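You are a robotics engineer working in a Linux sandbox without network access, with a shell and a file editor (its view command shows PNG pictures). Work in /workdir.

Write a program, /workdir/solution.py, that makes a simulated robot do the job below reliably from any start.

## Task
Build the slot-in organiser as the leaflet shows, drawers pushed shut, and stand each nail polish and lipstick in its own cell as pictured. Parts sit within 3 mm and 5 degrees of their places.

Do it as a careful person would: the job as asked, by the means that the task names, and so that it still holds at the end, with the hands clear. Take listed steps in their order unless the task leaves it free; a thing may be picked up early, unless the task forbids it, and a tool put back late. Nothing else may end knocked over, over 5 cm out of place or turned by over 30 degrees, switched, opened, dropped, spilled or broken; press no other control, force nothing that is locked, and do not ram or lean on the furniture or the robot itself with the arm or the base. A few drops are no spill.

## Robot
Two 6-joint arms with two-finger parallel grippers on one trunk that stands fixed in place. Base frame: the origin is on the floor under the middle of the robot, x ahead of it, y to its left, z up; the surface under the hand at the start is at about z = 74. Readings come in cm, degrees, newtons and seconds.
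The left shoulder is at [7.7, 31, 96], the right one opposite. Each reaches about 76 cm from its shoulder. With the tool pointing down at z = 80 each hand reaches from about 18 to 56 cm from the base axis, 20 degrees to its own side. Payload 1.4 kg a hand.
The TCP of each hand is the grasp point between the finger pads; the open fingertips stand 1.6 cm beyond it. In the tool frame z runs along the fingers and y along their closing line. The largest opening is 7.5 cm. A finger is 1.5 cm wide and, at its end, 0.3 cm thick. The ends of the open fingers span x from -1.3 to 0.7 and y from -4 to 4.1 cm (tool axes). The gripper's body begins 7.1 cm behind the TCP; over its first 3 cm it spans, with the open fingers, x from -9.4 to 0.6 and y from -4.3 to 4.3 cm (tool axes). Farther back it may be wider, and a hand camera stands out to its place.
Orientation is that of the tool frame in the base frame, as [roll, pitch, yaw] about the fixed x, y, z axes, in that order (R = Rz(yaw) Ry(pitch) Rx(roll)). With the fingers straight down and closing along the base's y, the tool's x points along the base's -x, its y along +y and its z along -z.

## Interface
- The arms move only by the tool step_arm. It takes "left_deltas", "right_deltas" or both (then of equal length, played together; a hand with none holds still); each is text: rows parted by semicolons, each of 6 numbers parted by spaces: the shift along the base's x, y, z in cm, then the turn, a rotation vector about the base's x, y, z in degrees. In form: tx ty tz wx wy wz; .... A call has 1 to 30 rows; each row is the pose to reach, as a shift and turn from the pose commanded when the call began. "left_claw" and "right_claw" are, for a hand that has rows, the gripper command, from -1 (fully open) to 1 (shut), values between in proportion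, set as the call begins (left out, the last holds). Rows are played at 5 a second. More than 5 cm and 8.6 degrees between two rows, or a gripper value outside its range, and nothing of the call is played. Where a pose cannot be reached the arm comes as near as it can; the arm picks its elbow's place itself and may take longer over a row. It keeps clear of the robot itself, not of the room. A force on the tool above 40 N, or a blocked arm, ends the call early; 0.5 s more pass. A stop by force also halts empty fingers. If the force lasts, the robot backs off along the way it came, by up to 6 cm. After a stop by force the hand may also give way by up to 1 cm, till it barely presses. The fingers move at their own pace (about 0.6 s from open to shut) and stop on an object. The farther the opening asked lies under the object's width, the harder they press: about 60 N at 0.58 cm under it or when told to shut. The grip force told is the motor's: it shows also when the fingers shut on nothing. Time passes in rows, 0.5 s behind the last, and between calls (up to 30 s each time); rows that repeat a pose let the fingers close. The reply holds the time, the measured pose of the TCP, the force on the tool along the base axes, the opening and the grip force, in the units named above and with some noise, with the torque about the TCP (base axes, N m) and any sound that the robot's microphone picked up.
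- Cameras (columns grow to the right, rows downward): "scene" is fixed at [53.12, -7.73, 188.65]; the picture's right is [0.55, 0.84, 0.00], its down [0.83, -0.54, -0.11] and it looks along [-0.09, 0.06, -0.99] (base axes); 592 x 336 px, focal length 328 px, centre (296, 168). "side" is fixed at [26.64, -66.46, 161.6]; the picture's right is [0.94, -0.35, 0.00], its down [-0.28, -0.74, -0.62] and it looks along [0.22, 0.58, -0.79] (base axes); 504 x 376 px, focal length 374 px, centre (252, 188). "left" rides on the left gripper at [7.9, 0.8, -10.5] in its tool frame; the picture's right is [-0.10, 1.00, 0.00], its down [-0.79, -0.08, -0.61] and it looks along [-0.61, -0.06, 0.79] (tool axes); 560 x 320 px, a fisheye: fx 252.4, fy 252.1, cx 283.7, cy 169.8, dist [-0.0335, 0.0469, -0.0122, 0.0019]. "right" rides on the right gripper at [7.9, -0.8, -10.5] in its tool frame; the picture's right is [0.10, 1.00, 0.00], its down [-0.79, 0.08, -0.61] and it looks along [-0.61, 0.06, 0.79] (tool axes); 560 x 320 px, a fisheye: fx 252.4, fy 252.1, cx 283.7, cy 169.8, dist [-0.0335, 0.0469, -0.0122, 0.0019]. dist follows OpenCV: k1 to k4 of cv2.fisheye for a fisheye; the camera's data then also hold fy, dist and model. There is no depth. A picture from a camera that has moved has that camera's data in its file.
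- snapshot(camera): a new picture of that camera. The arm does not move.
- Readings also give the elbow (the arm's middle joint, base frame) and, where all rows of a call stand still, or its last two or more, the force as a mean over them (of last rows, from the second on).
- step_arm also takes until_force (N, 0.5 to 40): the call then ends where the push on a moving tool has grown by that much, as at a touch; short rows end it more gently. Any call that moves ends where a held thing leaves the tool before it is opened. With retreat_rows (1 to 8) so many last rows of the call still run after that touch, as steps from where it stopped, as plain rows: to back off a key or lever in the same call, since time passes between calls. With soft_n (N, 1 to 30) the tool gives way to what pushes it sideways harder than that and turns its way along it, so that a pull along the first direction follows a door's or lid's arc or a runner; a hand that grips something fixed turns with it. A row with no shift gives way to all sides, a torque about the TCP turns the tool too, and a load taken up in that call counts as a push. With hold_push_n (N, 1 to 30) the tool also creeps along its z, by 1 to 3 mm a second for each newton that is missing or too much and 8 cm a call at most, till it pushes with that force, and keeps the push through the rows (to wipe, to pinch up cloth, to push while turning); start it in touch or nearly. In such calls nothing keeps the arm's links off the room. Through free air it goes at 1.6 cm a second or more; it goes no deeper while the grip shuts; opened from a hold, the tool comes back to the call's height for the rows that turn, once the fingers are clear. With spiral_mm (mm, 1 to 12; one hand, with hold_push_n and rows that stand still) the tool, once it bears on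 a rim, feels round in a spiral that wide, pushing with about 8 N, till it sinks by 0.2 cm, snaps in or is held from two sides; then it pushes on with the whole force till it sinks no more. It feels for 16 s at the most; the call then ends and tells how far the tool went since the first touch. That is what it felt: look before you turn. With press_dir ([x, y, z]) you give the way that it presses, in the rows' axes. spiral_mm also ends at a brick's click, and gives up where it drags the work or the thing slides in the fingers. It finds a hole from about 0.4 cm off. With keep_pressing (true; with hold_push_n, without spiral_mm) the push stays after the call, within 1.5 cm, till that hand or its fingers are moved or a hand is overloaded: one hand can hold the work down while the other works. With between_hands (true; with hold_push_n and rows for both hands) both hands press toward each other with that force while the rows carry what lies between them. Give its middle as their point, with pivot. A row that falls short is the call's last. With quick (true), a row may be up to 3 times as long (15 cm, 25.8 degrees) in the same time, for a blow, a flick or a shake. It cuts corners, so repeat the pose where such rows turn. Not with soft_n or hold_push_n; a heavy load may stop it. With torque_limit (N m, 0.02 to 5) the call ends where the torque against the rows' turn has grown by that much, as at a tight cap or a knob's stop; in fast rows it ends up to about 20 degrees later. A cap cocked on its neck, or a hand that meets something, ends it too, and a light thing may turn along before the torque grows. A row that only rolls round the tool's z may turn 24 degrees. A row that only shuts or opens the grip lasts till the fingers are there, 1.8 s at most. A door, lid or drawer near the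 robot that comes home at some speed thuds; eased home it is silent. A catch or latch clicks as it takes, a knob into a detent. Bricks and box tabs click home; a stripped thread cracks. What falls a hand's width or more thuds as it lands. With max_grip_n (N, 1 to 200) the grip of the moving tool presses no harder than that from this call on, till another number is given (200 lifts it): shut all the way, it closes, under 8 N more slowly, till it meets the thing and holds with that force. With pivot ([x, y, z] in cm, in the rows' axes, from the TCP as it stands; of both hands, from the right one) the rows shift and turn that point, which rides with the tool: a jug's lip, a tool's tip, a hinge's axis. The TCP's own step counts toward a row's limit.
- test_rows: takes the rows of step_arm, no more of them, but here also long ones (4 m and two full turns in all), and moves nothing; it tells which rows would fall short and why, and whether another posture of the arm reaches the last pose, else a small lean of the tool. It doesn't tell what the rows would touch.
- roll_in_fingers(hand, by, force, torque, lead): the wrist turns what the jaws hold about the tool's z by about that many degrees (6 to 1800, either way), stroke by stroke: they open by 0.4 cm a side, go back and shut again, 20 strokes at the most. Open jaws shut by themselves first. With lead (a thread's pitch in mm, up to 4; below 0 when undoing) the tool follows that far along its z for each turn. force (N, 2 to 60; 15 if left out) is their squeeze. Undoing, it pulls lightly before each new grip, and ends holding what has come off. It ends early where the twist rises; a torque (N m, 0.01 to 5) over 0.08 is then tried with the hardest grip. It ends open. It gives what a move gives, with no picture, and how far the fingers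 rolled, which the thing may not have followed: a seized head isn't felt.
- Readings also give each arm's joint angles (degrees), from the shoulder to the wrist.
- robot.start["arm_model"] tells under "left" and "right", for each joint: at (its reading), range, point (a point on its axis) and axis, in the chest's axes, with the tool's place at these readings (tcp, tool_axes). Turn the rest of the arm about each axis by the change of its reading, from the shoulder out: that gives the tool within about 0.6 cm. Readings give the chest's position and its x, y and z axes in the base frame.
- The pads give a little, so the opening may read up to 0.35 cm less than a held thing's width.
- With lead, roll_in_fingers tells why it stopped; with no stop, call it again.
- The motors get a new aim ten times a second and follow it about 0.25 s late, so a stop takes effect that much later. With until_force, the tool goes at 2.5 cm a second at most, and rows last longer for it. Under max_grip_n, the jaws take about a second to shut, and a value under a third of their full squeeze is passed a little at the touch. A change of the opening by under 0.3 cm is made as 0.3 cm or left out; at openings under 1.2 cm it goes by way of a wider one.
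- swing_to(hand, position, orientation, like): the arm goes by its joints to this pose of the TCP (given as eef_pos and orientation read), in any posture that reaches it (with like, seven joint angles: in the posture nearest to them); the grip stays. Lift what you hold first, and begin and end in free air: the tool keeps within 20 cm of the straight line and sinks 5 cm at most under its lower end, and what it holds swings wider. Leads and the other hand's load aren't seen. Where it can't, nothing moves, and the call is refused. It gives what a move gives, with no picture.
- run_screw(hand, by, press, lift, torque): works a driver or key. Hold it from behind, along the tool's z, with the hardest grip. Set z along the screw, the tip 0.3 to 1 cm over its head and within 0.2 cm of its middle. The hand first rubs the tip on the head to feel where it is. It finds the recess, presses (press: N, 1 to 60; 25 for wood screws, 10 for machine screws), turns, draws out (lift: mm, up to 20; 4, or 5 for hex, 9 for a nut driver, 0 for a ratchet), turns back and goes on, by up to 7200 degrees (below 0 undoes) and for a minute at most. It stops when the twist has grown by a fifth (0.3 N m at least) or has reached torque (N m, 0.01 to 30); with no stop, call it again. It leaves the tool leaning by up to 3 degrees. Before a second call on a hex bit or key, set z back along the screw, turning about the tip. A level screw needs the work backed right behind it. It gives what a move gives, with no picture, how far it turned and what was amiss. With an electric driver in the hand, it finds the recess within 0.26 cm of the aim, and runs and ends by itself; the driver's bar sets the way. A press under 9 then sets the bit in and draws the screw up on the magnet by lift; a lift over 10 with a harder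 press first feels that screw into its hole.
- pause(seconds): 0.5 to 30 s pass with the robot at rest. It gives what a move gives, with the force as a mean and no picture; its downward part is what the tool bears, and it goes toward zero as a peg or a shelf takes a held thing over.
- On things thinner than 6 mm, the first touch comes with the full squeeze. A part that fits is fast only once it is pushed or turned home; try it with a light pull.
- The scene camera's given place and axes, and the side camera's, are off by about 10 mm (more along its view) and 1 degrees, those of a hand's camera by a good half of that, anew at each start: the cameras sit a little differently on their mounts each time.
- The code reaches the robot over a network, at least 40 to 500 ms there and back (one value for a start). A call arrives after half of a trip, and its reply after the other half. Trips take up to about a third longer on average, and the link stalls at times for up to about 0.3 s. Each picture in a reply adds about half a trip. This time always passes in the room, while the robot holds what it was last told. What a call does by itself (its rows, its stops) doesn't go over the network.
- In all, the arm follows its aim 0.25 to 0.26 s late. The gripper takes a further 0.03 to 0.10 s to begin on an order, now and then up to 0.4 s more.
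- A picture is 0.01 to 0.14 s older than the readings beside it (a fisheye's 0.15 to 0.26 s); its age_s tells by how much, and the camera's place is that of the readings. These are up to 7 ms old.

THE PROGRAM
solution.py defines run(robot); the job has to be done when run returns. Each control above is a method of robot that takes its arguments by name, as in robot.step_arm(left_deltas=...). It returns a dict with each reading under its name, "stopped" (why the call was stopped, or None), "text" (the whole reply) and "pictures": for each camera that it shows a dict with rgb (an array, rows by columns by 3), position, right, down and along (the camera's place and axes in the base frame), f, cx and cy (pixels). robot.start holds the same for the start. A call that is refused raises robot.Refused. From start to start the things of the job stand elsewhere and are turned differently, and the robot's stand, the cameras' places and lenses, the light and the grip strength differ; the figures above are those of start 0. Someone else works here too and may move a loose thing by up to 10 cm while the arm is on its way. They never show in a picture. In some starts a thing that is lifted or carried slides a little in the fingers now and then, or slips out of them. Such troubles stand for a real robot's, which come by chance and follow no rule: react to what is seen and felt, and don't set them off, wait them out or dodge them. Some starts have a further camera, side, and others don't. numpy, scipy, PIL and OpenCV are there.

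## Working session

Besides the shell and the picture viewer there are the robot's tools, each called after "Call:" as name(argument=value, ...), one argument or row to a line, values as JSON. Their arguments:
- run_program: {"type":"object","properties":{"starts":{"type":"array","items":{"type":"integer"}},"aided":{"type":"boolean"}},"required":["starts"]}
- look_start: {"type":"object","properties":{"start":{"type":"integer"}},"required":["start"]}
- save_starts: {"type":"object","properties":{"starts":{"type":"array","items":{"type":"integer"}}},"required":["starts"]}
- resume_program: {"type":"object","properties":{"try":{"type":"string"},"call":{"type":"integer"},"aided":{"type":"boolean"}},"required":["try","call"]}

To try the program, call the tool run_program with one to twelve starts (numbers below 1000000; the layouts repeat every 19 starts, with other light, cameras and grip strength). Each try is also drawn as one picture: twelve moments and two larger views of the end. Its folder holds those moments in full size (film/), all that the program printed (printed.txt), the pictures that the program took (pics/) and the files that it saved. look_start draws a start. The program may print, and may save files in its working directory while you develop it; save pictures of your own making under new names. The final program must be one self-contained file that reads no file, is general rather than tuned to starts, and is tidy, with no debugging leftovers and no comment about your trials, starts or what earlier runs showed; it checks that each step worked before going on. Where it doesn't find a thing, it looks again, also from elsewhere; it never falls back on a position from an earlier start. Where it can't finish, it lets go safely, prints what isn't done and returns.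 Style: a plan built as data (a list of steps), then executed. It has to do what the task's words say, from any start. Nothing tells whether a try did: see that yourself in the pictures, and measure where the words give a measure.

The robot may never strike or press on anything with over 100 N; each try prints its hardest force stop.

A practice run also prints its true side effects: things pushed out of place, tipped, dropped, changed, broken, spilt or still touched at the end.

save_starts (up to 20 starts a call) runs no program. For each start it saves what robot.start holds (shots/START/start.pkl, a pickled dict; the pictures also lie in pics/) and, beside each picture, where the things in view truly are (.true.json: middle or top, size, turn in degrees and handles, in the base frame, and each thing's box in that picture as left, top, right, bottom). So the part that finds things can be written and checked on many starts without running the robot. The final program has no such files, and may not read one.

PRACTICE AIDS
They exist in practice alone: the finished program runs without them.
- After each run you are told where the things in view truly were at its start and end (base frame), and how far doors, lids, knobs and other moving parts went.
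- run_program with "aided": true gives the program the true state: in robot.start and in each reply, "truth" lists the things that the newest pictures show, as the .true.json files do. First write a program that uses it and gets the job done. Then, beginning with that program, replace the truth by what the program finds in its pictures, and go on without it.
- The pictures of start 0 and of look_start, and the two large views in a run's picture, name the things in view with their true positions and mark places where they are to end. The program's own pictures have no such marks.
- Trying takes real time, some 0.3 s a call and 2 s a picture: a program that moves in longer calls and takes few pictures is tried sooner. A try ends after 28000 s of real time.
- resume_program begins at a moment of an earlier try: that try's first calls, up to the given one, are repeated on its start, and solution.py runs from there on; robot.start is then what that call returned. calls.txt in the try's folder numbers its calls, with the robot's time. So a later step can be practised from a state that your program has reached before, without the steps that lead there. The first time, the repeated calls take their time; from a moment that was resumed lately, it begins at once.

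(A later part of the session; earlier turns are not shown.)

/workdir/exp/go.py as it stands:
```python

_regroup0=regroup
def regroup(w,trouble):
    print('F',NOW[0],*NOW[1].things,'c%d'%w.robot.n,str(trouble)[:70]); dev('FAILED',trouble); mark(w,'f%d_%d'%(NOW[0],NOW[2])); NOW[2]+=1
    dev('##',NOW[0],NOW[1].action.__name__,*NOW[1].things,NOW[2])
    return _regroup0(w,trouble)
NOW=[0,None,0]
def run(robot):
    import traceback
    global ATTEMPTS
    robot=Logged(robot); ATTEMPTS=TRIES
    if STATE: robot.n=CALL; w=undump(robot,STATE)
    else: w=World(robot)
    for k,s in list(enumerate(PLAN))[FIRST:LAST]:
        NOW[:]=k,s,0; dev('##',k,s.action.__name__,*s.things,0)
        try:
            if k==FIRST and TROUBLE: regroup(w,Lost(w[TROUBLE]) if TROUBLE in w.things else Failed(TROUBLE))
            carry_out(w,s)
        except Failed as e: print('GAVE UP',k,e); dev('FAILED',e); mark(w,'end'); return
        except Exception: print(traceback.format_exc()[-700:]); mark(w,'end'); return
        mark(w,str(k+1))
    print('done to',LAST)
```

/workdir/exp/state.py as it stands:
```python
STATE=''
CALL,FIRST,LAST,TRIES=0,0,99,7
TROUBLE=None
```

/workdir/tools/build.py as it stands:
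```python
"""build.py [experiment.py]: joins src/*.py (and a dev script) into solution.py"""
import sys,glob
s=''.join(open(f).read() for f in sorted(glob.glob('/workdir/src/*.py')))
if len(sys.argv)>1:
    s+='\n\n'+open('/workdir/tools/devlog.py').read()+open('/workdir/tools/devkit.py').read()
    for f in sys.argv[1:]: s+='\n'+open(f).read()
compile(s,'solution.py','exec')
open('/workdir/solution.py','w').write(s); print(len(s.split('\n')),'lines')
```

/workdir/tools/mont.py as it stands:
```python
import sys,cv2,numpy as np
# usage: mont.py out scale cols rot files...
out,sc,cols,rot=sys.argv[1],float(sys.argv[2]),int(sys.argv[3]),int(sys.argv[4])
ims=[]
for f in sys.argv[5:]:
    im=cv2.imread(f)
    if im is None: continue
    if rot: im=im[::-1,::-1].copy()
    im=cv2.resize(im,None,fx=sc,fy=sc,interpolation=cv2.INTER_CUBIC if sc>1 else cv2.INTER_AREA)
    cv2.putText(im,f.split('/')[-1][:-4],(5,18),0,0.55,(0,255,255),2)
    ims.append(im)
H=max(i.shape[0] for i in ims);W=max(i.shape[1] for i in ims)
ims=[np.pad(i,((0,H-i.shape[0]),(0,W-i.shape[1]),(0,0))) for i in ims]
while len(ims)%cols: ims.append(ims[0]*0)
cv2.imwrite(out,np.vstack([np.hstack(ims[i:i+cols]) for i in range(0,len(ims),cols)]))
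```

```bash
cd /workdir && cat src/72_motion.py src/80_strokes.py; cat tools/log.sh tools/st.py tools/go.py
```

```text
# ----------------------------------------------------------------------------------------------
# Ways through the room, and places to look from
# ----------------------------------------------------------------------------------------------

LIFTS = sorted(itertools.product((0, 4, 8, 13, 19), repeat=2), key=sum)
ARMS_APART = 6.0
AIMS = np.array([turn(z=bearing) @ turn(y=tilt) @ turn(z=roll) @ DOWN for bearing in range(0, 360, 20)
                 for tilt in (10, 25, 40, 55, 70, 82) for roll in range(0, 360, 30)])


class NoWay(Failed):
    """A move that was not begun, for want of a clear way."""


def by_joints(arm, waypoints):
    """True poses, a few degrees of the joints apart, through some waypoints."""
    joints = [np.clip(arm.solve(arm.reading(T))[0], *LIMITS.T) for T in waypoints]
    poses = []
    for a, b in zip(joints, joints[1:]):
        count = math.ceil(np.abs((b - a) / (3, 3, 3, 5, 5, 8)).max() - 1e-3)
        poses += [arm.true(arm.links(q)[0]) for q in np.linspace(a, b, count + 1)[1:]]
    return poses or [waypoints[-1]]


def between_arms(world, arm, poses):
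    """The gap to the other arm at each pose."""
    other = world.other(arm)
    balls = other.laden(other.T)
    return np.array([gaps_to_balls(arm.laden(T), balls).min() for T in poses])


def detours(arm, start, goal):
    """Waypoints to try between two poses: lifts first, then the tucked posture, then ways round at random."""
    def beside(T, way):
        return arm.within_reach(pose(way) @ T) if np.any(way) else T

    for up, down in LIFTS:
        yield [beside(start, up * UP), beside(goal, down * UP)]
    tucked = np.r_[arm.solve(arm.aim)[0][0] / 2 + arm.solve(goal)[0][0] / 2, REST[1:]]
    for lift in (0, 5, 12):
        yield [beside(start, lift * UP), arm.true(arm.links(tucked)[0]), beside(goal, lift * UP)]
    for first, second in np.random.default_rng(0).normal(5 * UP, 7, (50, 2, 3)):
        yield [beside(start, first), beside(goal, second * (0.5, 0.5, 1))]


def route(world, arm, goal, alone):
    """The lowest way to a pose that keeps well clear of everything, or else the clearest; None if all touch."""
    def gaps(poses):
        gap = world.gaps(np.vstack([arm.laden(T) for T in poses])).reshape(len(poses), -1).min(1)
        return gap if alone else np.minimum(gap, between_arms(world, arm, poses) - ARMS_APART + 2.5)

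    start, best = arm.true(arm.aim), (-np.inf, None)
    ends = gaps([start, goal])
    for count, way in enumerate(detours(arm, start, goal)):
        if best[0] > 0 or best[1] and count > len(LIFTS) + 2:
            break
        poses = by_joints(arm, [start, *way, goal])
        gone = cdist([T[:3, 3] for T in poses], [start[:3, 3], goal[:3, 3]])
        gap, wanted = gaps(poses), np.minimum(2.5, (ends + 0.3 * gone).min(1)) - 0.25
        if (gap > np.minimum(0.4, wanted)).all() and (gap - wanted).min() > best[0]:
            best = ((gap - wanted).min(), poses)
    return best[1]


def travel(world, arm, goal):
    """Takes a hand to a pose by a clear way; an empty other hand makes room."""
    other = world.other(arm)
    poses = route(world, arm, goal, alone=not other.holds and not resting(other))
    if poses and not other.holds and between_arms(world, arm, poses).min() < ARMS_APART:
        rest(world, other)
    if not poses:
        raise NoWay(f"no clear way for the {arm.name} hand")
    arm.trim *= 0.5
    world.glide(arm, poses, 3.0, 7.0, learning=0)


def resting(arm):
    return np.abs(arm.joints - REST).max() < 5


def rest(world, arm):
    if not resting(arm):
        poses = route(world, arm, arm.true(arm.links(REST)[0]), alone=False)
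        if not poses:
            raise NoWay(f"no clear way back for the {arm.name} hand")
        world.move(arm, poses, 3.0, 7.0, rest=2)


def make_room(world, arm, poses):
    """Sends the other hand to its rest if it is close to where this one is going to work."""
    if not world.other(arm).holds and between_arms(world, arm, poses).min() < ARMS_APART + 2:
        rest(world, world.other(arm))


def vantages(world, arm, points, far=24.0, height=50.0, across=None, spare=()):
    """Poses, with their costs, from which a hand's camera sees points from about this far and this many degrees
    above, if it can along a level direction, and that leave room for the other hand at some spare poses."""
    target, other, hand = points.mean(0), world.other(arm), hand_balls(OPEN)
    poses = np.vstack([pose(target) @ AIMS @ shift(0.45 * d - 7.9, 0, 10.5 - 0.89 * d)
                       for d in far + np.array([-3, 2, 8, 15])])
    sight, joints = target - (poses @ arm.mount)[:, :3, 3], arm.solve(poses)[0]
    distance = np.linalg.norm(sight, axis=1)
    costs = strain(arm, poses) + np.abs(distance - far) / 6 + np.abs(joints[:, 5] - arm.joints[5]) / 200
    costs += ((np.arcsin(-sight[:, 2] / distance) / RAD - height) / 20) ** 2 + np.maximum(joints[:, 0] - 45, 0) / 10
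    if across is not None:
        costs += 2.5 * (1 - np.abs(unit(sight[:, :2]) @ unit(across[:2])))
    screens = [(thing.shape, thing.T) for thing in world.near(target, 10)]
    order, busy, found = np.argsort(costs)[:np.isfinite(costs).sum()], np.zeros((0, 4)), []
    if other.holds or len(spare):
        screens.append((Gripper(other.opening), other.T))
        busy = np.vstack([other.laden(T) for T in [other.T, *spare]])
        for ball in hand[hand[:, 3] > 2]:
            spots = np.c_[poses[order, :3, :3] @ ball[:3] + poses[order, :3, 3], np.full(len(order), ball[3])]
            order = order[gaps_to_balls(spots, busy) > ARMS_APART + 0.5]
    for k in order[:400][world.room(poses[order[:400]], hand) > 3]:
        if len(found) < 60 and not (len(busy) and gaps_to_balls(arm.balls(poses[k], OPEN), busy).min() < ARMS_APART + 0.5):
            eye = (poses[k] @ arm.mount)[:3, 3]
            hidden = np.any([shape.hides(apply(inv(T), eye), apply(inv(T), points)) for shape, T in screens], 0)
            found.append((costs[k] + 5 * np.mean(hidden), arm, poses[k]))
    return found


def look_from(world, arms, points, **wishes):
    """Takes the hand that does it best to a place from which it sees points."""
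    places, tried = [place for arm in arms for place in vantages(world, arm, points, **wishes)], []
    for _, arm, T in sorted(places, key=lambda place: place[0]):
        if len(tried) < 6 and all(apart(T, U)[0] > 6 for U in tried):
            tried.append(T)
            try:
                travel(world, arm, T)
            except (NoWay, Blocked):
                continue
            if not arm.holds:
                world.grip(arm, OPEN)
            return arm
    raise NoWay("there is no place to look from")


# ----------------------------------------------------------------------------------------------
# How each part is worked into its place. Poses, pushes (N) and spots are in the axes of that place.
# ----------------------------------------------------------------------------------------------

# The part goes to a pose and pushes there at one of its spots, while it is shaken by so much along and about its
# axes; afterwards that spot has to lie under a height. The first stroke of each list is in free air.
Stroke = collections.namedtuple("Stroke", "at push spot rows shake under",
                                defaults=((0, 0, 0), (0, 0, 0), 5, (0, 0, 0, 0, 0, 0), np.inf))


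def back_panel_strokes(end, face):
    """A lower corner finds the groove, slides to its end, and the rest of the edge follows it down."""
    corner = np.array([10.1 * end, 0.3 * face, 0])
    tilted, pitched = about(corner, (-6 * face, 4 * end, 0)), about(corner, (0, 4 * end, 0))
    return [Stroke(shift(-0.45 * end, -0.3 * face, 1.5) @ tilted),
            Stroke(shift(-0.45 * end, -0.3 * face, 0.7) @ tilted, (0, 0, -1.2), corner),
            Stroke(shift(-0.45 * end, 0.15 * face, 0.4) @ tilted, (0, 0.8 * face, -1.2), corner, 8),
            Stroke(shift(-0.2 * end, 0, 0.1) @ pitched, (0.8 * end, 0, -1.2), corner, 6, under=0.55),
            Stroke(shift(0.1 * end, 0, 0) @ about(corner, (0, 2.6 * end, 0)), (1.0 * end, 0, -1.5), corner, 6),
            Stroke(shift(0.1 * end, 0, 0), (1.0 * end, 0, -3), (0, 0, 0), 12, (0, 0, 0, 2, 0, 1)),
            Stroke(np.eye(4), (0, 0, -5), (0, 0, 0), 10, (0.1, 0, 0, 1, 0, 0.5))]


def side_panel_strokes(end, face):
    """The panel's body finds the back panel's slot, sinks to its floor, and slides forward till its own slot drops
    over the back panel."""
    joint = np.array([GROOVE_Y - SIDE_Y, 0, 0])
    edge = np.array([2.6, 0.3 * face, 0])
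    rolled, pitched = about(edge, (-6 * face, 0, 0)), about(joint, (0, 8, 0))
    return [Stroke(shift(1.0, -0.3 * face, 6.7) @ rolled),
            Stroke(shift(1.0, -0.3 * face, 6.0) @ rolled, (0, 0, -1.0), edge),
            Stroke(shift(1.0, 0.15 * face, 5.8) @ rolled, (0, 1.2 * face, -1.0), edge, 8),
            Stroke(shift(1.0, 0, 5.3), (0, 0, -1.0), edge, 10, (0, 0.15, 0, 1.5, 0, 1), under=5.7),
            Stroke(shift(0.9, 0, 2.9) @ pitched, (0, 0, -0.8), joint, 8, under=3.4),
            Stroke(shift(-0.35, 0, 2.8) @ pitched, (-0.8, 0, -0.8), joint, 14),
            Stroke(shift(0, 0, 2.3), (0, 0, -1.0), joint, 14, (0.1, 0.15, 0, 1.5, 0, 0), under=2.7),
            Stroke(shift(0, 0, 0.7), (0, 0, -1.2), (0, 0, 0), 10, (0, 0, 0, 1, 1, 0), under=1.3),
            Stroke(np.eye(4), (0, 0, -1.2), (0, 0, 0), 24, (0.15, 0, 0, 1, 1, 2.5)),
            Stroke(np.eye(4), (0, 0, -5), (0, 0, 0), 8, (0, 0, 0, 0.7, 0.7, 0.5))]


def deck_strokes(end, face):
    """The front tips of the side panels find their grooves one after the other, and the grooves' ends; then the
    deck comes down on the back panel."""
    tip, front = np.array([GROOVE_X * end, -4.4, 0]), np.array([0, -4.4, 0])
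    tilted, pitched = about(tip, (4, 4 * end, 0)), about(front, (4, 0, 0))
    return [Stroke(shift(0.3 * end, -0.5, 1.3) @ tilted),
            Stroke(shift(0.3 * end, -0.5, 0.45) @ tilted, (0, 0, -1.2), tip),
            Stroke(shift(-0.25 * end, -0.5, 0.3) @ tilted, (-1.2 * end, 0, -1.2), tip, 10),
            Stroke(shift(0, -0.5, 0.15) @ pitched, (0, 0, -1.5), front, 20, (0.2, 0, 0, 0, 0, 0)),
            Stroke(shift(0, 0.1, 0.1) @ pitched, (0, 1.2, -1.2), front, 10),
            Stroke(np.eye(4), (0, 0.5, -2), (0, 2, 0), 24, (0, 0.2, 0, 0, 0, 0.7)),
            Stroke(np.eye(4), (0, 0, -5), (0, 1, 0), 10, (0.1, 0.1, 0, 1, 0.7, 0.4))]


def long_divider_strokes(end, face):
    """One end dips into the well and finds its notch from inside; then the other end is shaken into its own."""
    tip = np.array([8.85 * end, 0, 0])
    pitched = about(tip, (0, 6 * end, 0))
    return [Stroke(shift(-0.8 * end, 0, 3.0) @ pitched),
            Stroke(shift(-0.8 * end, 0, 1.4) @ pitched),
            Stroke(shift(0.05 * end, 0, 1.4) @ pitched, (1.2 * end, 0, 0), tip + UP, 20, (0, 0.3, 0, 0, 0, 0)),
            Stroke(shift(0.05 * end, 0, 1.4), (1.5 * end, 0, -1), tip, 24, (0, 0, 0, 0, 0, 2)),
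            Stroke(np.eye(4), (0, 0, -1.5), (0, 0, 0), 10, (0, 0, 0, 2, 1, 0.5)),
            Stroke(np.eye(4), (0, 0, -5), (0, 0, 0), 6)]


def short_divider_strokes(end, face):
    """The divider's body finds the long divider's slot; one end dips and finds its notch, and the other follows."""
    edge, tip = np.array([0.9 * end, 0.2 * face, 0]), np.array([4.15 * end, 0, 0])
    rolled, pitched = about(edge, (-7 * face, 0, 0)), about(edge, (0, 8 * end, 0))
    return [Stroke(shift(-0.9 * end, -0.2 * face, 3.7) @ rolled),
            Stroke(shift(-0.9 * end, -0.2 * face, 2.9) @ rolled, (0, 0, -1.2), edge),
            Stroke(shift(-0.9 * end, 0.15 * face, 2.7) @ rolled, (0, 1.2 * face, -1.2), edge, 8),
            Stroke(shift(-0.9 * end, 0, 2.1) @ pitched, (0, 0, -1.2), edge, 10, (0, 0.15, 0, 1.5, 0, 1), under=2.7),
            Stroke(shift(0, 0, 2.1) @ pitched, (1.2 * end, 0, 0), tip + UP, 20, (0, 0, 0, 0, 0, 3)),
            Stroke(shift(0, 0, 1.3), (1.0 * end, 0, -1.2), (0, 0, 0), 14, (0, 0, 0, 1.5, 0, 1.5)),
            Stroke(shift(0, 0, 0.5), (0, 0, -1.2), (0, 0, 0), 16, (0.2, 0, 0, 1.5, 1.5, 0)),
            Stroke(np.eye(4), (0, 0, -5), (0, 0, 0), 8, (0, 0, 0, 1, 1, 1))]


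def drawer_strokes(end, face):
    """The drawer's rear edge is set on the base's lip under the deck; one corner leads into the bay and finds its
    side; then the drawer slides in as far as the fingers allow."""
    heel, corner = np.array([0, 4.9, 0]), np.array([4.1 * end, 4.9, 0])
    raised, askew = about(heel, (9, 0, 0)), about(corner, (0, 0, 5 * end))
    return [Stroke(shift(0, -11, 0.6)),
            Stroke(shift(-0.35 * end, -8.55, 0.6) @ raised, (0, 0.2, 0), heel, 10),
            Stroke(shift(-0.35 * end, -8.5, 0.05) @ raised, (0, 0.3, -0.6), heel),
            Stroke(shift(-0.35 * end, -8.3, -0.05) @ askew, (0, 0.2, -0.6), heel, 6),
            Stroke(shift(-0.35 * end, -7.65, -0.05) @ askew, (0, 0.3, -0.5), heel),
            Stroke(shift(0.15 * end, -7.65, -0.05) @ askew, (0.8 * end, 0.2, -0.5), corner, 6),
            Stroke(shift(0.1 * end, -7.3, -0.05), (0.6 * end, 0.5, -0.5), heel, 14, (0.2, 0, 0, 0, 0, 0)),
            Stroke(shift(0, -6.0, 0), (0, 0.5, -0.3), heel, 10, (0.15, 0, 0, 0, 0, 1)),
            Stroke(shift(0, -3.2, 0), (0, 0.5, 0), heel, 12, (0, 0, 0, 0, 0, 1))]


def bottle_strokes(end, face):
    return [Stroke(shift(z=3.8)), Stroke(shift(z=0.3), rows=8), Stroke(np.eye(4), (0, 0, -1))]


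STROKES = {BACK: back_panel_strokes, SIDE: side_panel_strokes, DECK: deck_strokes, LONG: long_divider_strokes,
           SHORT: short_divider_strokes, DRAWER: drawer_strokes,
           **{SHAPES[name]: bottle_strokes for name in POLISHES + LIPSTICKS}}


def variants(shape):
    """The lists of strokes for a part, with either end and either face leading."""
    ends = (1, -1) if isinstance(shape, Solid) else (1,)
    faces = (1,) if shape in (DECK, LONG, DRAWER) else ends
    return [STROKES[shape](end, face) for end in ends for face in faces]


def courses(shape):
    return [[stroke.at for stroke in strokes] for strokes in variants(shape)]


def stations(shape):
    """A rough course: where a part is, untilted, at the first and at the last of its strokes."""
    strokes = STROKES[shape](0, 0)
    return [[pose(strokes[0].at[:3, 3]), strokes[-1].at]]


def place_on_base(name):
    parent, at = PLACES[name]
    return at if parent == "base" else place_on_base(parent) @ at
#!/bin/bash
# log.sh run step [all] : the dev log of one step, without plain moves unless asked
d=/workdir/runs/$1
awk -v s="$2" '/^## /{on=($2==s)} on' $d/dev.txt | if [ -n "$3" ]; then cat; else grep -v '^    c[0-9]* .*/[0-9]*$'; fi | sed 's/ | \(\([a-z]* [0-9.]*\/[0-9]* *\)\{1,3\}\)\([a-z]* [0-9.]*\/[0-9]* *\)*/ | \1/' | cut -c1-200
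"""helpers to load a dumped state"""
import sys,os,glob
sys.path.insert(0,'/workdir/tools'); os.makedirs('/tmp/st',exist_ok=True); os.chdir('/tmp/st')
for _f in sorted(glob.glob('/workdir/src/*.py'))+['/workdir/tools/devlog.py','/workdir/tools/devkit.py']: exec(compile(open(_f).read(),_f,'exec'))
class Rb: n=0; last={}
def state(run,tag): return undump(Rb(),open('/workdir/runs/'+run+'/state_%s.txt'%tag).read().split('\n')[1])
from rl import load,picfiles,getpic
def pics(run,*ns):
    D='/workdir/runs/'+run; L=load(D); F=picfiles(D,L); out={}
    for n in ns: out[L[n][1]['camera']]=Picture(getpic(D,L,n,F))
    return out
def relook(w,run,ns,things):
    P=pics(run,*ns); d={}
    for cam,p in P.items():
        a=getattr(w,cam); p.balance(np.median(w.tints[cam],0)); a.read=p.T@inv(a.given_mount); d[a]=p
    return Sight(w,d,things)
def show(s): print(' '.join('%s%s'%(a.name[0],f(offset(a.T,s.nodes[a].T))) for a in s.views),'|',' '.join('%s %.2f/%d'%(short(x.name),*s.alone[x]) for x in s.things if s.alone[x][1]>3))
"""go.py LAST TRIES [run_dir tag] : dev build that runs PLAN[tag:LAST]"""
import os,sys,subprocess,re
last,tries=int(sys.argv[1]),int(sys.argv[2]); call,state,first=0,'',0
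if len(sys.argv)>3:
    call,state=open('/workdir/runs/%s/state_%s.txt'%(sys.argv[3],sys.argv[4])).read().split('\n'); t=sys.argv[4]
    first=1 if t=='survey' else int(re.findall(r'\d+',t)[0])
open('/workdir/exp/state.py','w').write('STATE=%r\nCALL,FIRST,LAST,TRIES=%s,%d,%d,%d\nTROUBLE=%r\n'%(state,call,first,last,tries,os.environ.get('TROUBLE')))
subprocess.run(['python3','/workdir/tools/build.py','/workdir/exp/state.py','/workdir/exp/go.py']+sys.argv[5:]); print('call',call)
```

```bash
cd /workdir && tools/log.sh 026_start14 7 | head -60; cat exp/go.py
```

```text
## 7 fit_in deck 0
  L202 0.3s r[0.48 -1.16 0.41 0.5 -1.3 -0.2] | dec 0.97/294 tra 0.91/45 secdra 0.94/42 
     truth dec err[-0.37 -0.07 0.03] yaw -88.5/-88 tilt 0.1/0
  L205 0.2s r[0.20 0.05 -0.05 0.1 0.1 0.1] | dec 0.90/287 tra 0.89/22 secdra 0.95/42 
     truth dec err[-0.37 -0.02 0.03] yaw -88.5/-88 tilt 0.0/0
  L215 0.5s r[0.20 0.29 -0.14 0.7 0.1 -0.9] l[0.45 -0.02 -1.71 -3.1 0.5 2.1] | dec 0.84/395 bas 0.69/70 bacpan 0.61/25 grip[-0.19 0.01 0.10 -0.1 0.2 0.3]
     truth dec err[-1.44 0.26 -0.14] yaw -88.6/-89 tilt 6.4/6 bas err[-1.59 0.46 0.15] yaw -89.8/-89 tilt 0.4/0
  L218 0.7s r[-0.12 0.13 -0.01 0.1 0.0 -0.2] l[0.03 -0.00 -0.08 -0.1 -0.1 -0.0] | dec 0.86/409 bas 0.62/64 bacpan 0.49/17 grip[-0.00 -0.00 0.00 -0.1 0.0 0.0]
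     truth dec err[-1.47 0.19 -0.11] yaw -89.3/-89 tilt 5.6/5 bas err[-1.53 0.43 0.15] yaw -89.6/-89 tilt 0.4/0
  L218w 0.9s r[-0.25 0.19 -0.09 0.1 0.3 -0.1] l[0.13 -0.09 -0.23 -0.2 -0.3 0.0] | dec 0.86/408 bas 0.63/63 bacpan 0.49/17 grip[-0.00 -0.00 0.01 -0.1 0.0 0.0]
     truth dec err[-1.54 0.30 -0.02] yaw -89.4/-89 tilt 5.4/5 bas err[-1.59 0.48 0.15] yaw -89.6/-89 tilt 0.4/0
FAILED the base is not where it was
== f7_0 call 218 cpu 68
## 7 fit_in deck 1
  find base 1.05 [33.5 -8.8 74.0] yaw -5 tilt 0
  L220 0.2s l[0.01 0.01 0.03 0.3 -0.1 -0.0] | bas 0.86/89 bacpan 0.60/14 lefsid 0.21/56 
     truth bas err[-1.10 0.41 0.15] yaw -89.2/-89 tilt 0.4/0 bacpan err[-1.09 0.49 0.17] yaw 90.9/91 tilt 0.4/0
  L220w 0.3s l[-0.85 0.30 -0.99 2.6 4.0 0.2] | bas 0.85/90 bacpan 0.56/14 lefsid 0.44/54
     truth bas err[-1.48 1.07 0.15] yaw -89.3/-89 tilt 0.4/0 bacpan err[-1.47 1.14 0.16] yaw 90.8/91 tilt 0.5/0
  L220 0.1s l[0.04 -0.01 0.02 0.0 0.2 -0.0] | bas 0.38/11 bacpan 0.00/7 lefsid 0.00/16
     truth bas err[-6.30 -5.57 0.00] yaw -7.2/-89 tilt 0.0/0 bacpan err[-9.54 -1.89 0.02] yaw 172.9/91 tilt 0.1/0
  L220w 0.2s l[0.41 -0.13 0.19 -0.0 1.0 0.1] | bas 0.64/20 bacpan 0.00/8 lefsid 0.00/16
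     truth bas err[-6.08 -4.90 0.00] yaw -5.4/-89 tilt 0.0/0 bacpan err[-9.44 -1.20 0.02] yaw 174.7/91 tilt 0.1/0
  L225 0.8s r[-0.00 -0.09 -0.26 0.0 -0.5 0.2] l[0.42 -0.42 0.31 -2.7 -1.2 1.3] | dec 0.88/471 bas 0.34/103 bacpan 0.35/47 grip[-0.01 -0.01 0.01 -0.1 0.2 0.0]
     truth dec err[-1.56 0.23 -0.04] yaw -89.9/-90 tilt 5.5/7 bas err[-1.72 0.68 0.15] yaw -90.3/-89 tilt 0.4/0
  L225w 1.1s r[-0.22 -0.06 -0.34 0.2 0.8 0.4] l[0.90 -0.93 0.40 -4.8 -3.0 1.5] | dec 0.89/470 bas 0.35/104 bacpan 0.36/47 grip[-0.00 -0.01 0.00 -0.1 0.1 0.0]
     truth dec err[-1.59 0.40 0.04] yaw -90.2/-90 tilt 6.6/7 bas err[-1.64 0.41 0.15] yaw -90.0/-89 tilt 0.4/0
FAILED the base is not where it was
== f7_1 call 225 cpu 72
## 7 fit_in deck 2
  find base 0.90 [37.2 -12.8 74.0] yaw 172 tilt 0
  L227 0.2s l[0.05 -0.05 -0.04 0.0 -0.0 0.0] | bas 0.50/77 bacpan 0.57/17 lefsid 0.10/40
     truth bas err[-1.17 0.27 0.15] yaw -89.8/-89 tilt 0.4/0 bacpan err[-1.16 0.32 0.17] yaw 90.3/91 tilt 0.5/0
  L227w 0.3s l[0.30 -0.32 -0.31 -0.0 -0.2 0.0] | bas 0.50/79 bacpan 0.51/18 lefsid 0.10/39
     truth bas err[-1.36 0.65 0.15] yaw -89.9/-89 tilt 0.4/0 bacpan err[-1.35 0.68 0.16] yaw 90.2/91 tilt 0.5/0
  L227 0.1s l[-0.01 -0.01 0.00 0.1 -0.0 -0.0] | bas 0.71/33 bacpan 0.00/16 lefsid 0.00/8 
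     truth bas err[-2.08 -8.47 0.00] yaw -7.9/-89 tilt 0.0/0 bacpan err[-5.27 -4.80 0.02] yaw 172.2/91 tilt 0.1/0
  L227w 0.2s l[-0.19 -0.28 -0.33 0.9 -0.8 -0.3] | bas 0.28/8 bacpan 0.00/16 lefsid 0.20/7 
     truth bas err[-1.89 -8.62 0.00] yaw -9.0/-89 tilt 0.0/0 bacpan err[-5.02 -4.95 0.02] yaw 171.1/91 tilt 0.1/0
  find base 0.95 [34.3 -17.1 74.0] yaw 88 tilt 0
  L229 0.2s l[0.05 -0.06 -0.04 -0.0 -0.0 0.0] | bas 0.58/77 bacpan 0.61/16 lefsid 0.21/40
     truth bas err[-1.16 0.26 0.15] yaw -89.8/-89 tilt 0.4/0 bacpan err[-1.14 0.31 0.17] yaw 90.3/91 tilt 0.5/0
  L229w 0.3s l[0.32 -0.35 -0.30 -0.1 -0.3 0.0] | bas 0.57/79 bacpan 0.55/18 lefsid 0.20/39
     truth bas err[-1.35 0.63 0.15] yaw -89.9/-89 tilt 0.4/0 bacpan err[-1.34 0.67 0.16] yaw 90.2/91 tilt 0.5/0
  L229 0.1s l[0.01 -0.01 0.01 0.1 0.1 -0.2] | bas 0.85/15
     truth bas err[-5.23 -12.98 0.00] yaw -94.1/-89 tilt 0.0/0 bacpan err[-5.23 -13.24 0.02] yaw 86.0/91 tilt 0.1/0
  L229w 0.1s l[0.03 -0.02 0.01 0.7 0.2 -1.1] | bas 0.88/15
     truth bas err[-5.23 -12.87 0.00] yaw -92.8/-89 tilt 0.0/0 bacpan err[-5.22 -13.04 0.02] yaw 87.3/91 tilt 0.1/0
  find base 0.96 [33.8 -6.0 74.0] yaw -3 tilt 0
  L232 0.2s l[-0.09 0.01 -0.14 0.6 -0.8 0.8] | bas 0.70/63 bacpan 0.78/8 lefsid 0.25/11
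     truth bas err[-1.71 0.19 0.15] yaw -91.2/-89 tilt 0.4/0 bacpan err[-1.69 0.14 0.17] yaw 88.9/91 tilt 0.5/0
  L232w 0.3s l[-2.02 0.34 -0.63 0.5 -8.4 -2.0] | bas 0.80/69 bacpan 0.00/6 lefsid 0.00/7
     truth bas err[-1.33 -0.38 0.16] yaw -92.3/-89 tilt 0.4/0 bacpan err[-1.32 -0.50 0.17] yaw 87.8/91 tilt 0.5/0
  L232 0.2s l[0.07 -0.01 0.03 -0.0 0.4 -0.1] | bas 0.38/28 bacpan 0.07/22 lefsid 0.01/36
     truth bas err[-5.74 -1.36 -0.00] yaw -2.9/-89 tilt 0.0/0 bacpan err[-9.26 2.35 0.02] yaw 177.2/91 tilt 0.1/0
  L232w 0.3s l[0.60 1.12 -0.29 -3.3 0.5 -0.4] | bas 0.43/25 bacpan 0.03/23 lefsid 0.26/35 
     truth bas err[-4.76 -1.91 -0.00] yaw -5.0/-89 tilt 0.0/0 bacpan err[-8.14 1.79 0.01] yaw 175.1/91 tilt 0.1/0
  L237 0.9s r[-0.06 0.13 0.14 -0.0 0.9 0.0] l[0.26 -0.41 0.33 -1.6 -2.5 0.2] | dec 0.92/450 bas 0.69/105 bacpan 0.41/71 grip[0.01 0.00 -0.02 0.1 -0.2 -0.0]
     truth dec err[-1.54 0.27 0.02] yaw -89.9/-90 tilt 5.1/5 bas err[-1.54 0.36 0.15] yaw -89.7/-89 tilt 0.4/0
  L237w 1.2s r[-0.13 0.25 0.15 0.2 1.2 0.2] l[0.28 -0.55 0.30 -1.8 -2.8 0.4] | dec 0.92/450 bas 0.69/104 bacpan 0.39/73 grip[0.01 0.00 -0.01 0.0 -0.1 -0.0]

_regroup0=regroup
def regroup(w,trouble):
    print('F',NOW[0],*NOW[1].things,'c%d'%w.robot.n,str(trouble)[:70]); dev('FAILED',trouble); mark(w,'f%d_%d'%(NOW[0],NOW[2])); NOW[2]+=1
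    dev('##',NOW[0],NOW[1].action.__name__,*NOW[1].things,NOW[2])
    return _regroup0(w,trouble)
NOW=[0,None,0]
def run(robot):
    import traceback
    global ATTEMPTS
    robot=Logged(robot); ATTEMPTS=TRIES
    if STATE: robot.n=CALL; w=undump(robot,STATE)
    else: w=World(robot)
    for k,s in list(enumerate(PLAN))[FIRST:LAST]:
        NOW[:]=k,s,0; dev('##',k,s.action.__name__,*s.things,0)
        try:
            if k==FIRST and TROUBLE: regroup(w,Lost(w[TROUBLE]) if TROUBLE in w.things else Failed(TROUBLE))
            carry_out(w,s)
        except Failed as e: print('GAVE UP',k,e); dev('FAILED',e); mark(w,'end'); return
        except Exception: print(traceback.format_exc()[-700:]); mark(w,'end'); return
        mark(w,str(k+1))
    print('done to',LAST)
```

```bash
cd /workdir && tools/log.sh 026_start12 16 | head -30; echo; tools/log.sh 026_start13 4 | head -40; echo;  tools/log.sh 026_start13 3 | head -40
```

```text
## 16 put_back rack 0
FAILED the rack cannot be dragged to its place
== f16_0 call 437 cpu 81
## 16 put_back rack 1
FAILED the rack cannot be dragged to its place
== f16_1 call 437 cpu 81
## 16 put_back rack 2
FAILED the rack cannot be dragged to its place
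== f16_2 call 437 cpu 81
## 16 put_back rack 3
FAILED the rack cannot be dragged to its place
== f16_3 call 437 cpu 81
## 16 put_back rack 4
FAILED the rack cannot be dragged to its place
== f16_4 call 437 cpu 81
## 16 put_back rack 5
FAILED the rack cannot be dragged to its place
== f16_5 call 437 cpu 81
## 16 put_back rack 6
FAILED the rack cannot be dragged to its place
== end call 437 cpu 81

## 4 fit_in back panel 0
  L102 0.3s r[-0.10 -0.26 0.07 3.5 -0.4 -1.3] | bacpan 0.96/66 rac 0.80/64 lefsid 0.75/8 
     truth bacpan err[-0.33 -0.64 -0.01] yaw -89.0/-89 tilt 0.2/0
  L105 0.3s r[0.01 0.12 0.08 0.0 -0.4 -0.0] | bacpan 0.86/66 rac 0.64/66 rigsid 0.78/104 
     truth bacpan err[-0.24 -0.67 -0.00] yaw -89.1/-89 tilt 0.1/0
  L109 0.3s r[0.07 -0.02 0.02 0.0 -0.0 0.1] | bacpan 0.39/73 rac 0.61/67 rigsid 0.73/107 
     truth bacpan err[-0.07 -0.51 -0.00] yaw -88.9/-89 tilt 3.9/9
  L109w 0.3s r[0.12 -0.04 0.03 -0.0 -0.0 0.2] | bacpan 0.39/73 rac 0.61/67 rigsid 0.72/108 
     truth bacpan err[-0.04 -0.58 -0.01] yaw -89.0/-89 tilt 3.9/9
FAILED the back panel is not where it was
== f4_0 call 109 cpu 39
## 4 fit_in back panel 1
  find rack 1.12 [42.0 15.8 74.0] yaw 91 tilt 0
  L112 0.4s l[0.01 -0.02 -0.23 0.1 -0.3 0.0] | rac 0.80/49 bacpan 0.51/20 lefsid 0.75/36 
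     truth bacpan err[0.22 -0.64 0.01] yaw -89.2/-89 tilt 0.5/9
  L112 0.4s l[0.02 -0.02 -0.22 0.0 -0.4 0.1] | rac 0.80/49 bacpan 0.49/20 lefsid 0.75/36 
     truth bacpan err[0.22 -0.65 0.01] yaw -89.2/-89 tilt 0.8/9
FAILED the back panel cannot be carried to its place
== f4_1 call 112 cpu 41
## 4 fit_in back panel 2
FAILED the back panel cannot be carried to its place
== f4_2 call 112 cpu 41
## 4 fit_in back panel 3
FAILED the back panel cannot be carried to its place
== f4_3 call 112 cpu 41
## 4 fit_in back panel 4
FAILED the back panel cannot be carried to its place
== f4_4 call 112 cpu 41
## 4 fit_in back panel 5
FAILED the back panel cannot be carried to its place
== f4_5 call 112 cpu 41
## 4 fit_in back panel 6
FAILED the back panel cannot be carried to its place
== end call 112 cpu 41

## 3 draw_near rack 0
  L57 0.3s r[-0.30 -0.14 0.42 1.8 0.2 -0.3] | pinlip 0.83/67 rac 0.84/55 rigdiv 0.80/36 
     truth pinlip err[8.98 -17.96 -0.49] yaw 0.0/-90 tilt 0.0/0
  L60 0.3s r[-0.05 0.17 0.03 -0.1 -0.1 -0.3] | pinlip 0.76/85 rac 0.79/58 rigdiv 0.70/30 
     truth pinlip err[8.95 -18.04 -0.49] yaw 0.0/-90 tilt 0.1/0
  L65 0.5s r[0.04 -0.26 -0.28 0.5 2.2 -0.9] | pinlip 0.76/64 yelpol 0.95/15 tra 0.70/20 grip[0.06 0.00 -0.06 0.2 1.3 -0.0]
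     truth pinlip err[-3.50 -49.50 1.70] yaw -44.5/-90 tilt 3.3/0 yelpol err[-0.48 0.30 -0.02] yaw -0.0/-7 tilt 0.1/0
  L71 0.4s r[0.04 -0.08 0.00 0.4 0.3 0.1] | pinlip 0.69/81 tra 0.51/20 yelpol 0.79/41 
     truth pinlip err[-3.45 -49.54 -0.50] yaw -45.2/-90 tilt 0.0/0
  L73 0.2s l[0.04 0.19 -0.07 -0.0 0.3 0.1] | oralip 0.95/45 rac 0.51/40 redlip 0.89/44 
     truth oralip err[-4.36 11.07 -0.50] yaw -0.0/-90 tilt 0.0/0
  L76 0.2s l[-0.08 -0.05 0.07 -0.1 0.0 0.0] | oralip 0.90/59 rac 0.32/36 redlip 0.75/32 
     truth oralip err[-4.37 11.11 -0.49] yaw -0.0/-90 tilt 0.0/0
  L81 0.2s l[-0.01 0.00 -0.10 -0.1 -0.2 -0.0] | oralip 0.78/45 rac 0.30/18 lefsid 0.55/5  grip[-0.01 -0.01 -0.11 -0.0 0.2 0.0]
     truth oralip err[0.80 20.63 1.53] yaw -75.0/-90 tilt 0.2/0
  L81w 0.2s l[-1.00 -1.25 1.01 1.4 1.0 1.7] | oralip 0.92/47 rac 0.23/19 lefsid 0.44/22  grip[0.16 -0.06 -0.64 -0.3 3.3 0.0]
     truth oralip err[-0.21 19.03 -0.12] yaw -76.8/-90 tilt 4.7/0
  L87 0.2s l[0.01 0.01 -0.06 -0.1 -0.0 0.1] | oralip 0.95/53 rac 0.62/18
     truth oralip err[0.40 20.53 -0.50] yaw -75.0/-90 tilt 0.0/0
  L89 0.3s l[0.12 0.05 0.24 0.3 0.1 -0.0] | rac 1.00/35 lefdiv 0.99/51 rigdiv 0.85/16 
     truth lefdiv err[-0.08 -0.37 -0.00] yaw -90.3/-90 tilt 0.4/0
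  L92 0.3s l[-0.01 -0.01 0.03 0.0 0.1 0.0] | rac 1.00/33 lefdiv 0.98/59 rigdiv 0.71/17 
     truth lefdiv err[-0.07 -0.37 0.00] yaw -90.3/-90 tilt 0.3/0
  L99 0.3s l[-0.01 -0.11 -0.05 0.1 0.0 0.2] | rac 0.75/34 lefdiv 0.99/56 rigdiv 0.75/18 
     truth lefdiv err[-0.26 -0.44 0.00] yaw -89.1/-89 tilt 0.0/0
== 4 call 99 cpu 37
```

```bash
cd /workdir && tools/log.sh 026_start13 4 all | head -24; ls runs/026_start13 | grep L1[01]; python3 tools/mont.py v/a.png 1 2 1 runs/026_start13/L0102.jpg runs/026_start13/L0105.jpg runs/026_start13/L0109.jpg runs/026_start13/L0112.jpg; cat src/30_shapes.py | sed -n 120,214p
```

```text
## 4 fit_in back panel 0
    c100 t230 l n23 at[20.9 42.5 103.1] off[-0.09 -0.03 0.05 0.0 -0.4 0.2] F[1 -1 0] w2.99/0
    c101 t236 r n27 at[53.6 6.0 85.6] off[0.07 -0.09 0.08 -0.1 -0.0 0.0] F[-3 -1 0] w3.41/0
  L102 0.3s r[-0.10 -0.26 0.07 3.5 -0.4 -1.3] | bacpan 0.96/66 rac 0.80/64 lefsid 0.75/8 
     truth bacpan err[-0.33 -0.64 -0.01] yaw -89.0/-89 tilt 0.2/0
    c103 t238 r n4 at[53.7 6.0 85.6] off[0.16 -0.03 0.05 -0.2 0.1 0.1] F[0 -0 0] w2.41/0
    c104 t241 r n9 at[53.8 7.0 81.9] off[-0.07 -0.09 -0.10 0.0 0.2 -0.0] F[-1 -0 1] w2.41/0
  L105 0.3s r[0.01 0.12 0.08 0.0 -0.4 -0.0] | bacpan 0.86/66 rac 0.64/66 rigsid 0.78/104 
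     truth bacpan err[-0.24 -0.67 -0.00] yaw -89.1/-89 tilt 0.1/0
    c106 t244 r n10 at[55.6 9.4 82.0] off[1.03 0.31 2.65 2.4 -4.2 -0.3] F[1 -0 5] w2.40/0
    c107 t246 r n10 at[54.7 7.3 84.3] off[-0.12 -0.00 -0.30 -0.1 0.5 -0.0] F[-3 -2 -1] w2.41/0
    c108 t248 r n6 at[54.1 7.1 82.0] off[0.08 0.03 -0.07 -0.3 0.3 0.1] F[3 1 0] w2.41/0
  L109 0.3s r[0.07 -0.02 0.02 0.0 -0.0 0.1] | bacpan 0.39/73 rac 0.61/67 rigsid 0.73/107 
     truth bacpan err[-0.07 -0.51 -0.00] yaw -88.9/-89 tilt 3.9/9
  L109w 0.3s r[0.12 -0.04 0.03 -0.0 -0.0 0.2] | bacpan 0.39/73 rac 0.61/67 rigsid 0.72/108 
     truth bacpan err[-0.04 -0.58 -0.01] yaw -89.0/-89 tilt 3.9/9
FAILED the back panel is not where it was
== f4_0 call 109 cpu 39
## 4 fit_in back panel 1
    c110 t253 l n16 at[33.1 19.2 91.9] off[-0.00 -0.01 -0.13 0.1 0.0 0.2] F[-0 1 0] w2.99/0
    c111 t255 l n2 at[33.1 19.2 91.8] off[0.04 0.03 -0.22 0.1 0.1 0.2] F[0 0 0] w7.48/0
  find rack 1.12 [42.0 15.8 74.0] yaw 91 tilt 0
  L112 0.4s l[0.01 -0.02 -0.23 0.1 -0.3 0.0] | rac 0.80/49 bacpan 0.51/20 lefsid 0.75/36 
     truth bacpan err[0.22 -0.64 0.01] yaw -89.2/-89 tilt 0.5/9
        The near rim of a black cap does not show."""
        pieces, bearing, far = [], math.atan2(eye[1], eye[0]), math.hypot(eye[0], eye[1])
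        for radius, z0, z1, coloured in self.drums:
            seen = math.acos(min(1.0, radius / max(far, 1e-6)))
            for angle in (bearing - seen, bearing + seen) if seen else ():
                out = np.array([math.cos(angle), math.sin(angle), 0])
                pieces += [np.r_[radius * out + z * UP, UP, out, -out, not coloured]
                           for z in np.arange(z0 + 0.15, z1 - 0.1, 0.2)]
            for angle in np.arange(0, 2 * math.pi, 0.2 / radius):
                out = np.array([math.cos(angle), math.sin(angle), 0])
                near = bool(abs(wrap((angle - bearing) / RAD)) * RAD < seen)
                top, foot = (radius * out + z1 * UP, out + UP), (self.foot * out + 0.05 * UP, out - UP)
                for point, way in [top] * (coloured or not near) + [foot] * (coloured and near):
                    pieces.append(np.r_[point, np.cross(UP, out), way, -out, not coloured])
        pieces = np.array(pieces).reshape(-1, 13)
        return (*np.split(pieces[:, :12], 4, axis=1), np.where(pieces[:, 12], CAP, OUTER))

    def hides(self, eye, points):
        """As for a solid; the rounded foot hides nothing."""
        way, hidden = points - eye, np.zeros(len(points), bool)
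        a, b = (way[:, :2] ** 2).sum(1) + 1e-12, way[:, :2] @ eye[:2]
        rise = np.where(np.abs(way[:, 2]) < 1e-9, 1e-9, way[:, 2])
        for radius, z0, z1, _ in self.drums:
            z0 = max(z0, 1.0)
            root = np.sqrt(np.maximum(b * b - a * (eye[:2] @ eye[:2] - radius**2), 0))
            low, high = (z0 - eye[2]) / rise, (z1 - eye[2]) / rise
            enter = np.maximum((-b - root) / a, np.minimum(low, high))
            leave = np.minimum((-b + root) / a, np.maximum(low, high))
            hidden |= (enter < leave) & (enter < 1) & (leave > 0)
        return hidden


BASE_TOP, GROOVE_FLOOR, GROOVE_X, GROOVE_Y, SIDE_Y, SLOT = 1.6, 0.8, 8.9, 3.7, 0.1, 0.65
DECK_FLOOR, DECK_TOP, CELL_X, NOTCH = 1.0, 3.4, 4.4, 0.46


def grooves(z0, z1):
    return [slab(20.26, SLOT, z0, z1, y=GROOVE_Y)] + [slab(SLOT, 9.86, z0, z1, s * GROOVE_X, SIDE_Y) for s in (-1, 1)]


BASE = Solid("wood", [slab(21.4, 11.6, 0, BASE_TOP)], grooves(GROOVE_FLOOR, BASE_TOP), 0.5,
             plain=[box(-0.2, 0.2, -4.6, 3.2, BASE_TOP, 2.0)])
DECK = Solid("wood", [slab(21.4, 11.6, 0, DECK_FLOOR), slab(18.8, 9.4, DECK_FLOOR, DECK_TOP)],
             [slab(17.2, 7.8, DECK_FLOOR, DECK_TOP), slab(17.8, NOTCH, DECK_FLOOR, DECK_TOP)]
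             + [slab(NOTCH, 8.4, DECK_FLOOR, DECK_TOP, i * CELL_X) for i in (-1, 0, 1)], 0.5)
BUILT = Solid("wood", [slab(21.4, 11.6, 0, BASE_TOP), slab(21.4, 11.6, 6.2, 7.2), slab(18.8, 9.4, 7.2, 9.6)],
              [slab(17.2, 7.8, 7.2, 9.6)], 0.5)
BACK = Solid("white", [slab(20.2, 0.6, 0, 6)], [slab(SLOT, 0.6, 3, 6, s * GROOVE_X) for s in (-1, 1)])
SIDE = Solid("white", [slab(9.8, 0.6, 0, 6)], [slab(SLOT, 0.6, 0, 3, GROOVE_Y - SIDE_Y)])
LONG = Solid("white", [slab(17.7, 0.4, 0, 3)], [slab(NOTCH, 0.4, 1.5, 3, i * CELL_X) for i in (-1, 0, 1)])
SHORT = Solid("white", [slab(8.3, 0.4, 0, 3)], [slab(NOTCH, 0.4, 0, 1.5)])
DRAWER = Solid("rose", [box(-4.1, 4.1, -3.32, 4.9, 0, 4.4)], [box(-3.8, 3.8, -3.02, 4.6, 0.3, 4.4)], 0.15,
               plain=[box(-0.7, 0.7, -4.9, -3.32, 1.5, 2.9)])
POLISH, LIPSTICK = [1.22, (1.5, 0, 3.8, True), (0.74, 4.5, 8.0, False)], [1.03, (1.1, 0, 7.4, True)]

# The rack is a tray with a rail for each flat part: the part's shape and its place along and across the tray.
TRAY_FLOOR, RAIL = 0.5, 0.8
RAILS = {"back panel": (BACK, 0, 12.25), "left side": (SIDE, -6.3, 7.85), "right side": (SIDE, 6.3, 7.85),
         "long divider": (LONG, 0, 3.45), "left divider": (SHORT, -6, -0.75), "right divider": (SHORT, 6, -0.75),
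         "middle divider": (SHORT, 0, -4.95)}


def tray(rails=()):
    ribs = [slab(1.2 * shape.hull[1, 0], 0.3, TRAY_FLOOR, TRAY_FLOOR + RAIL, x, y + side * (shape.hull[1, 1] + 0.25))
            for shape, x, y in rails for side in (-1, 1)]
    return Solid("dark", [slab(26, 32, 0, 1)], [slab(25.2, 31.2, TRAY_FLOOR, 1)], 1.5, ribs, 0.5)


TRAY, RACK = tray(), tray(RAILS.values())

# The cells as the leaflet shows them from above, knobs at the bottom: the back row and the front row, from the left.
POLISHES = [colour + " polish" for colour in ("teal", "yellow", "blue", "green")]
LIPSTICKS = [colour + " lipstick" for colour in ("red", "pink", "purple", "orange")]
DRAWERS = ["first drawer", "second drawer"]
SHAPES = {"rack": RACK, "tray": TRAY, "deck": DECK, "base": BASE, **{name: DRAWER for name in DRAWERS},
          **{name: rail[0] for name, rail in RAILS.items()},
          **{name: Round(name.split()[0], *POLISH) for name in POLISHES},
          **{name: Round(name.split()[0], *LIPSTICK) for name in LIPSTICKS}}

# Where each part belongs: the part that carries it, and its pose on that part.
DECK_GROOVE, CELL_Y, CELLS = 0.6, 2.05, (-6.55, -2.2, 2.2, 6.55)
PLACES = {"back panel": ("base", flat(0, GROOVE_Y, GROOVE_FLOOR, 0)),
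          "left side": ("base", flat(-GROOVE_X, SIDE_Y, GROOVE_FLOOR, 90)),
          "right side": ("base", flat(GROOVE_X, SIDE_Y, GROOVE_FLOOR, 90)),
          "deck": ("base", shift(z=GROOVE_FLOOR + 6 - DECK_GROOVE)),
          "first drawer": ("base", shift(-4.39, -1.5, BASE_TOP)),
          "second drawer": ("base", shift(4.39, -1.5, BASE_TOP)),
          "long divider": ("deck", shift(z=DECK_FLOOR)),
          "left divider": ("deck", flat(-CELL_X, 0, DECK_FLOOR, 90)),
          "right divider": ("deck", flat(CELL_X, 0, DECK_FLOOR, 90)),
          "middle divider": ("deck", flat(0, 0, DECK_FLOOR, 90)),
          **{name: ("deck", shift(x, CELL_Y, DECK_FLOOR)) for name, x in zip(POLISHES, CELLS)},
          **{name: ("deck", shift(x, -CELL_Y, DECK_FLOOR)) for name, x in zip(LIPSTICKS, CELLS)}}
```

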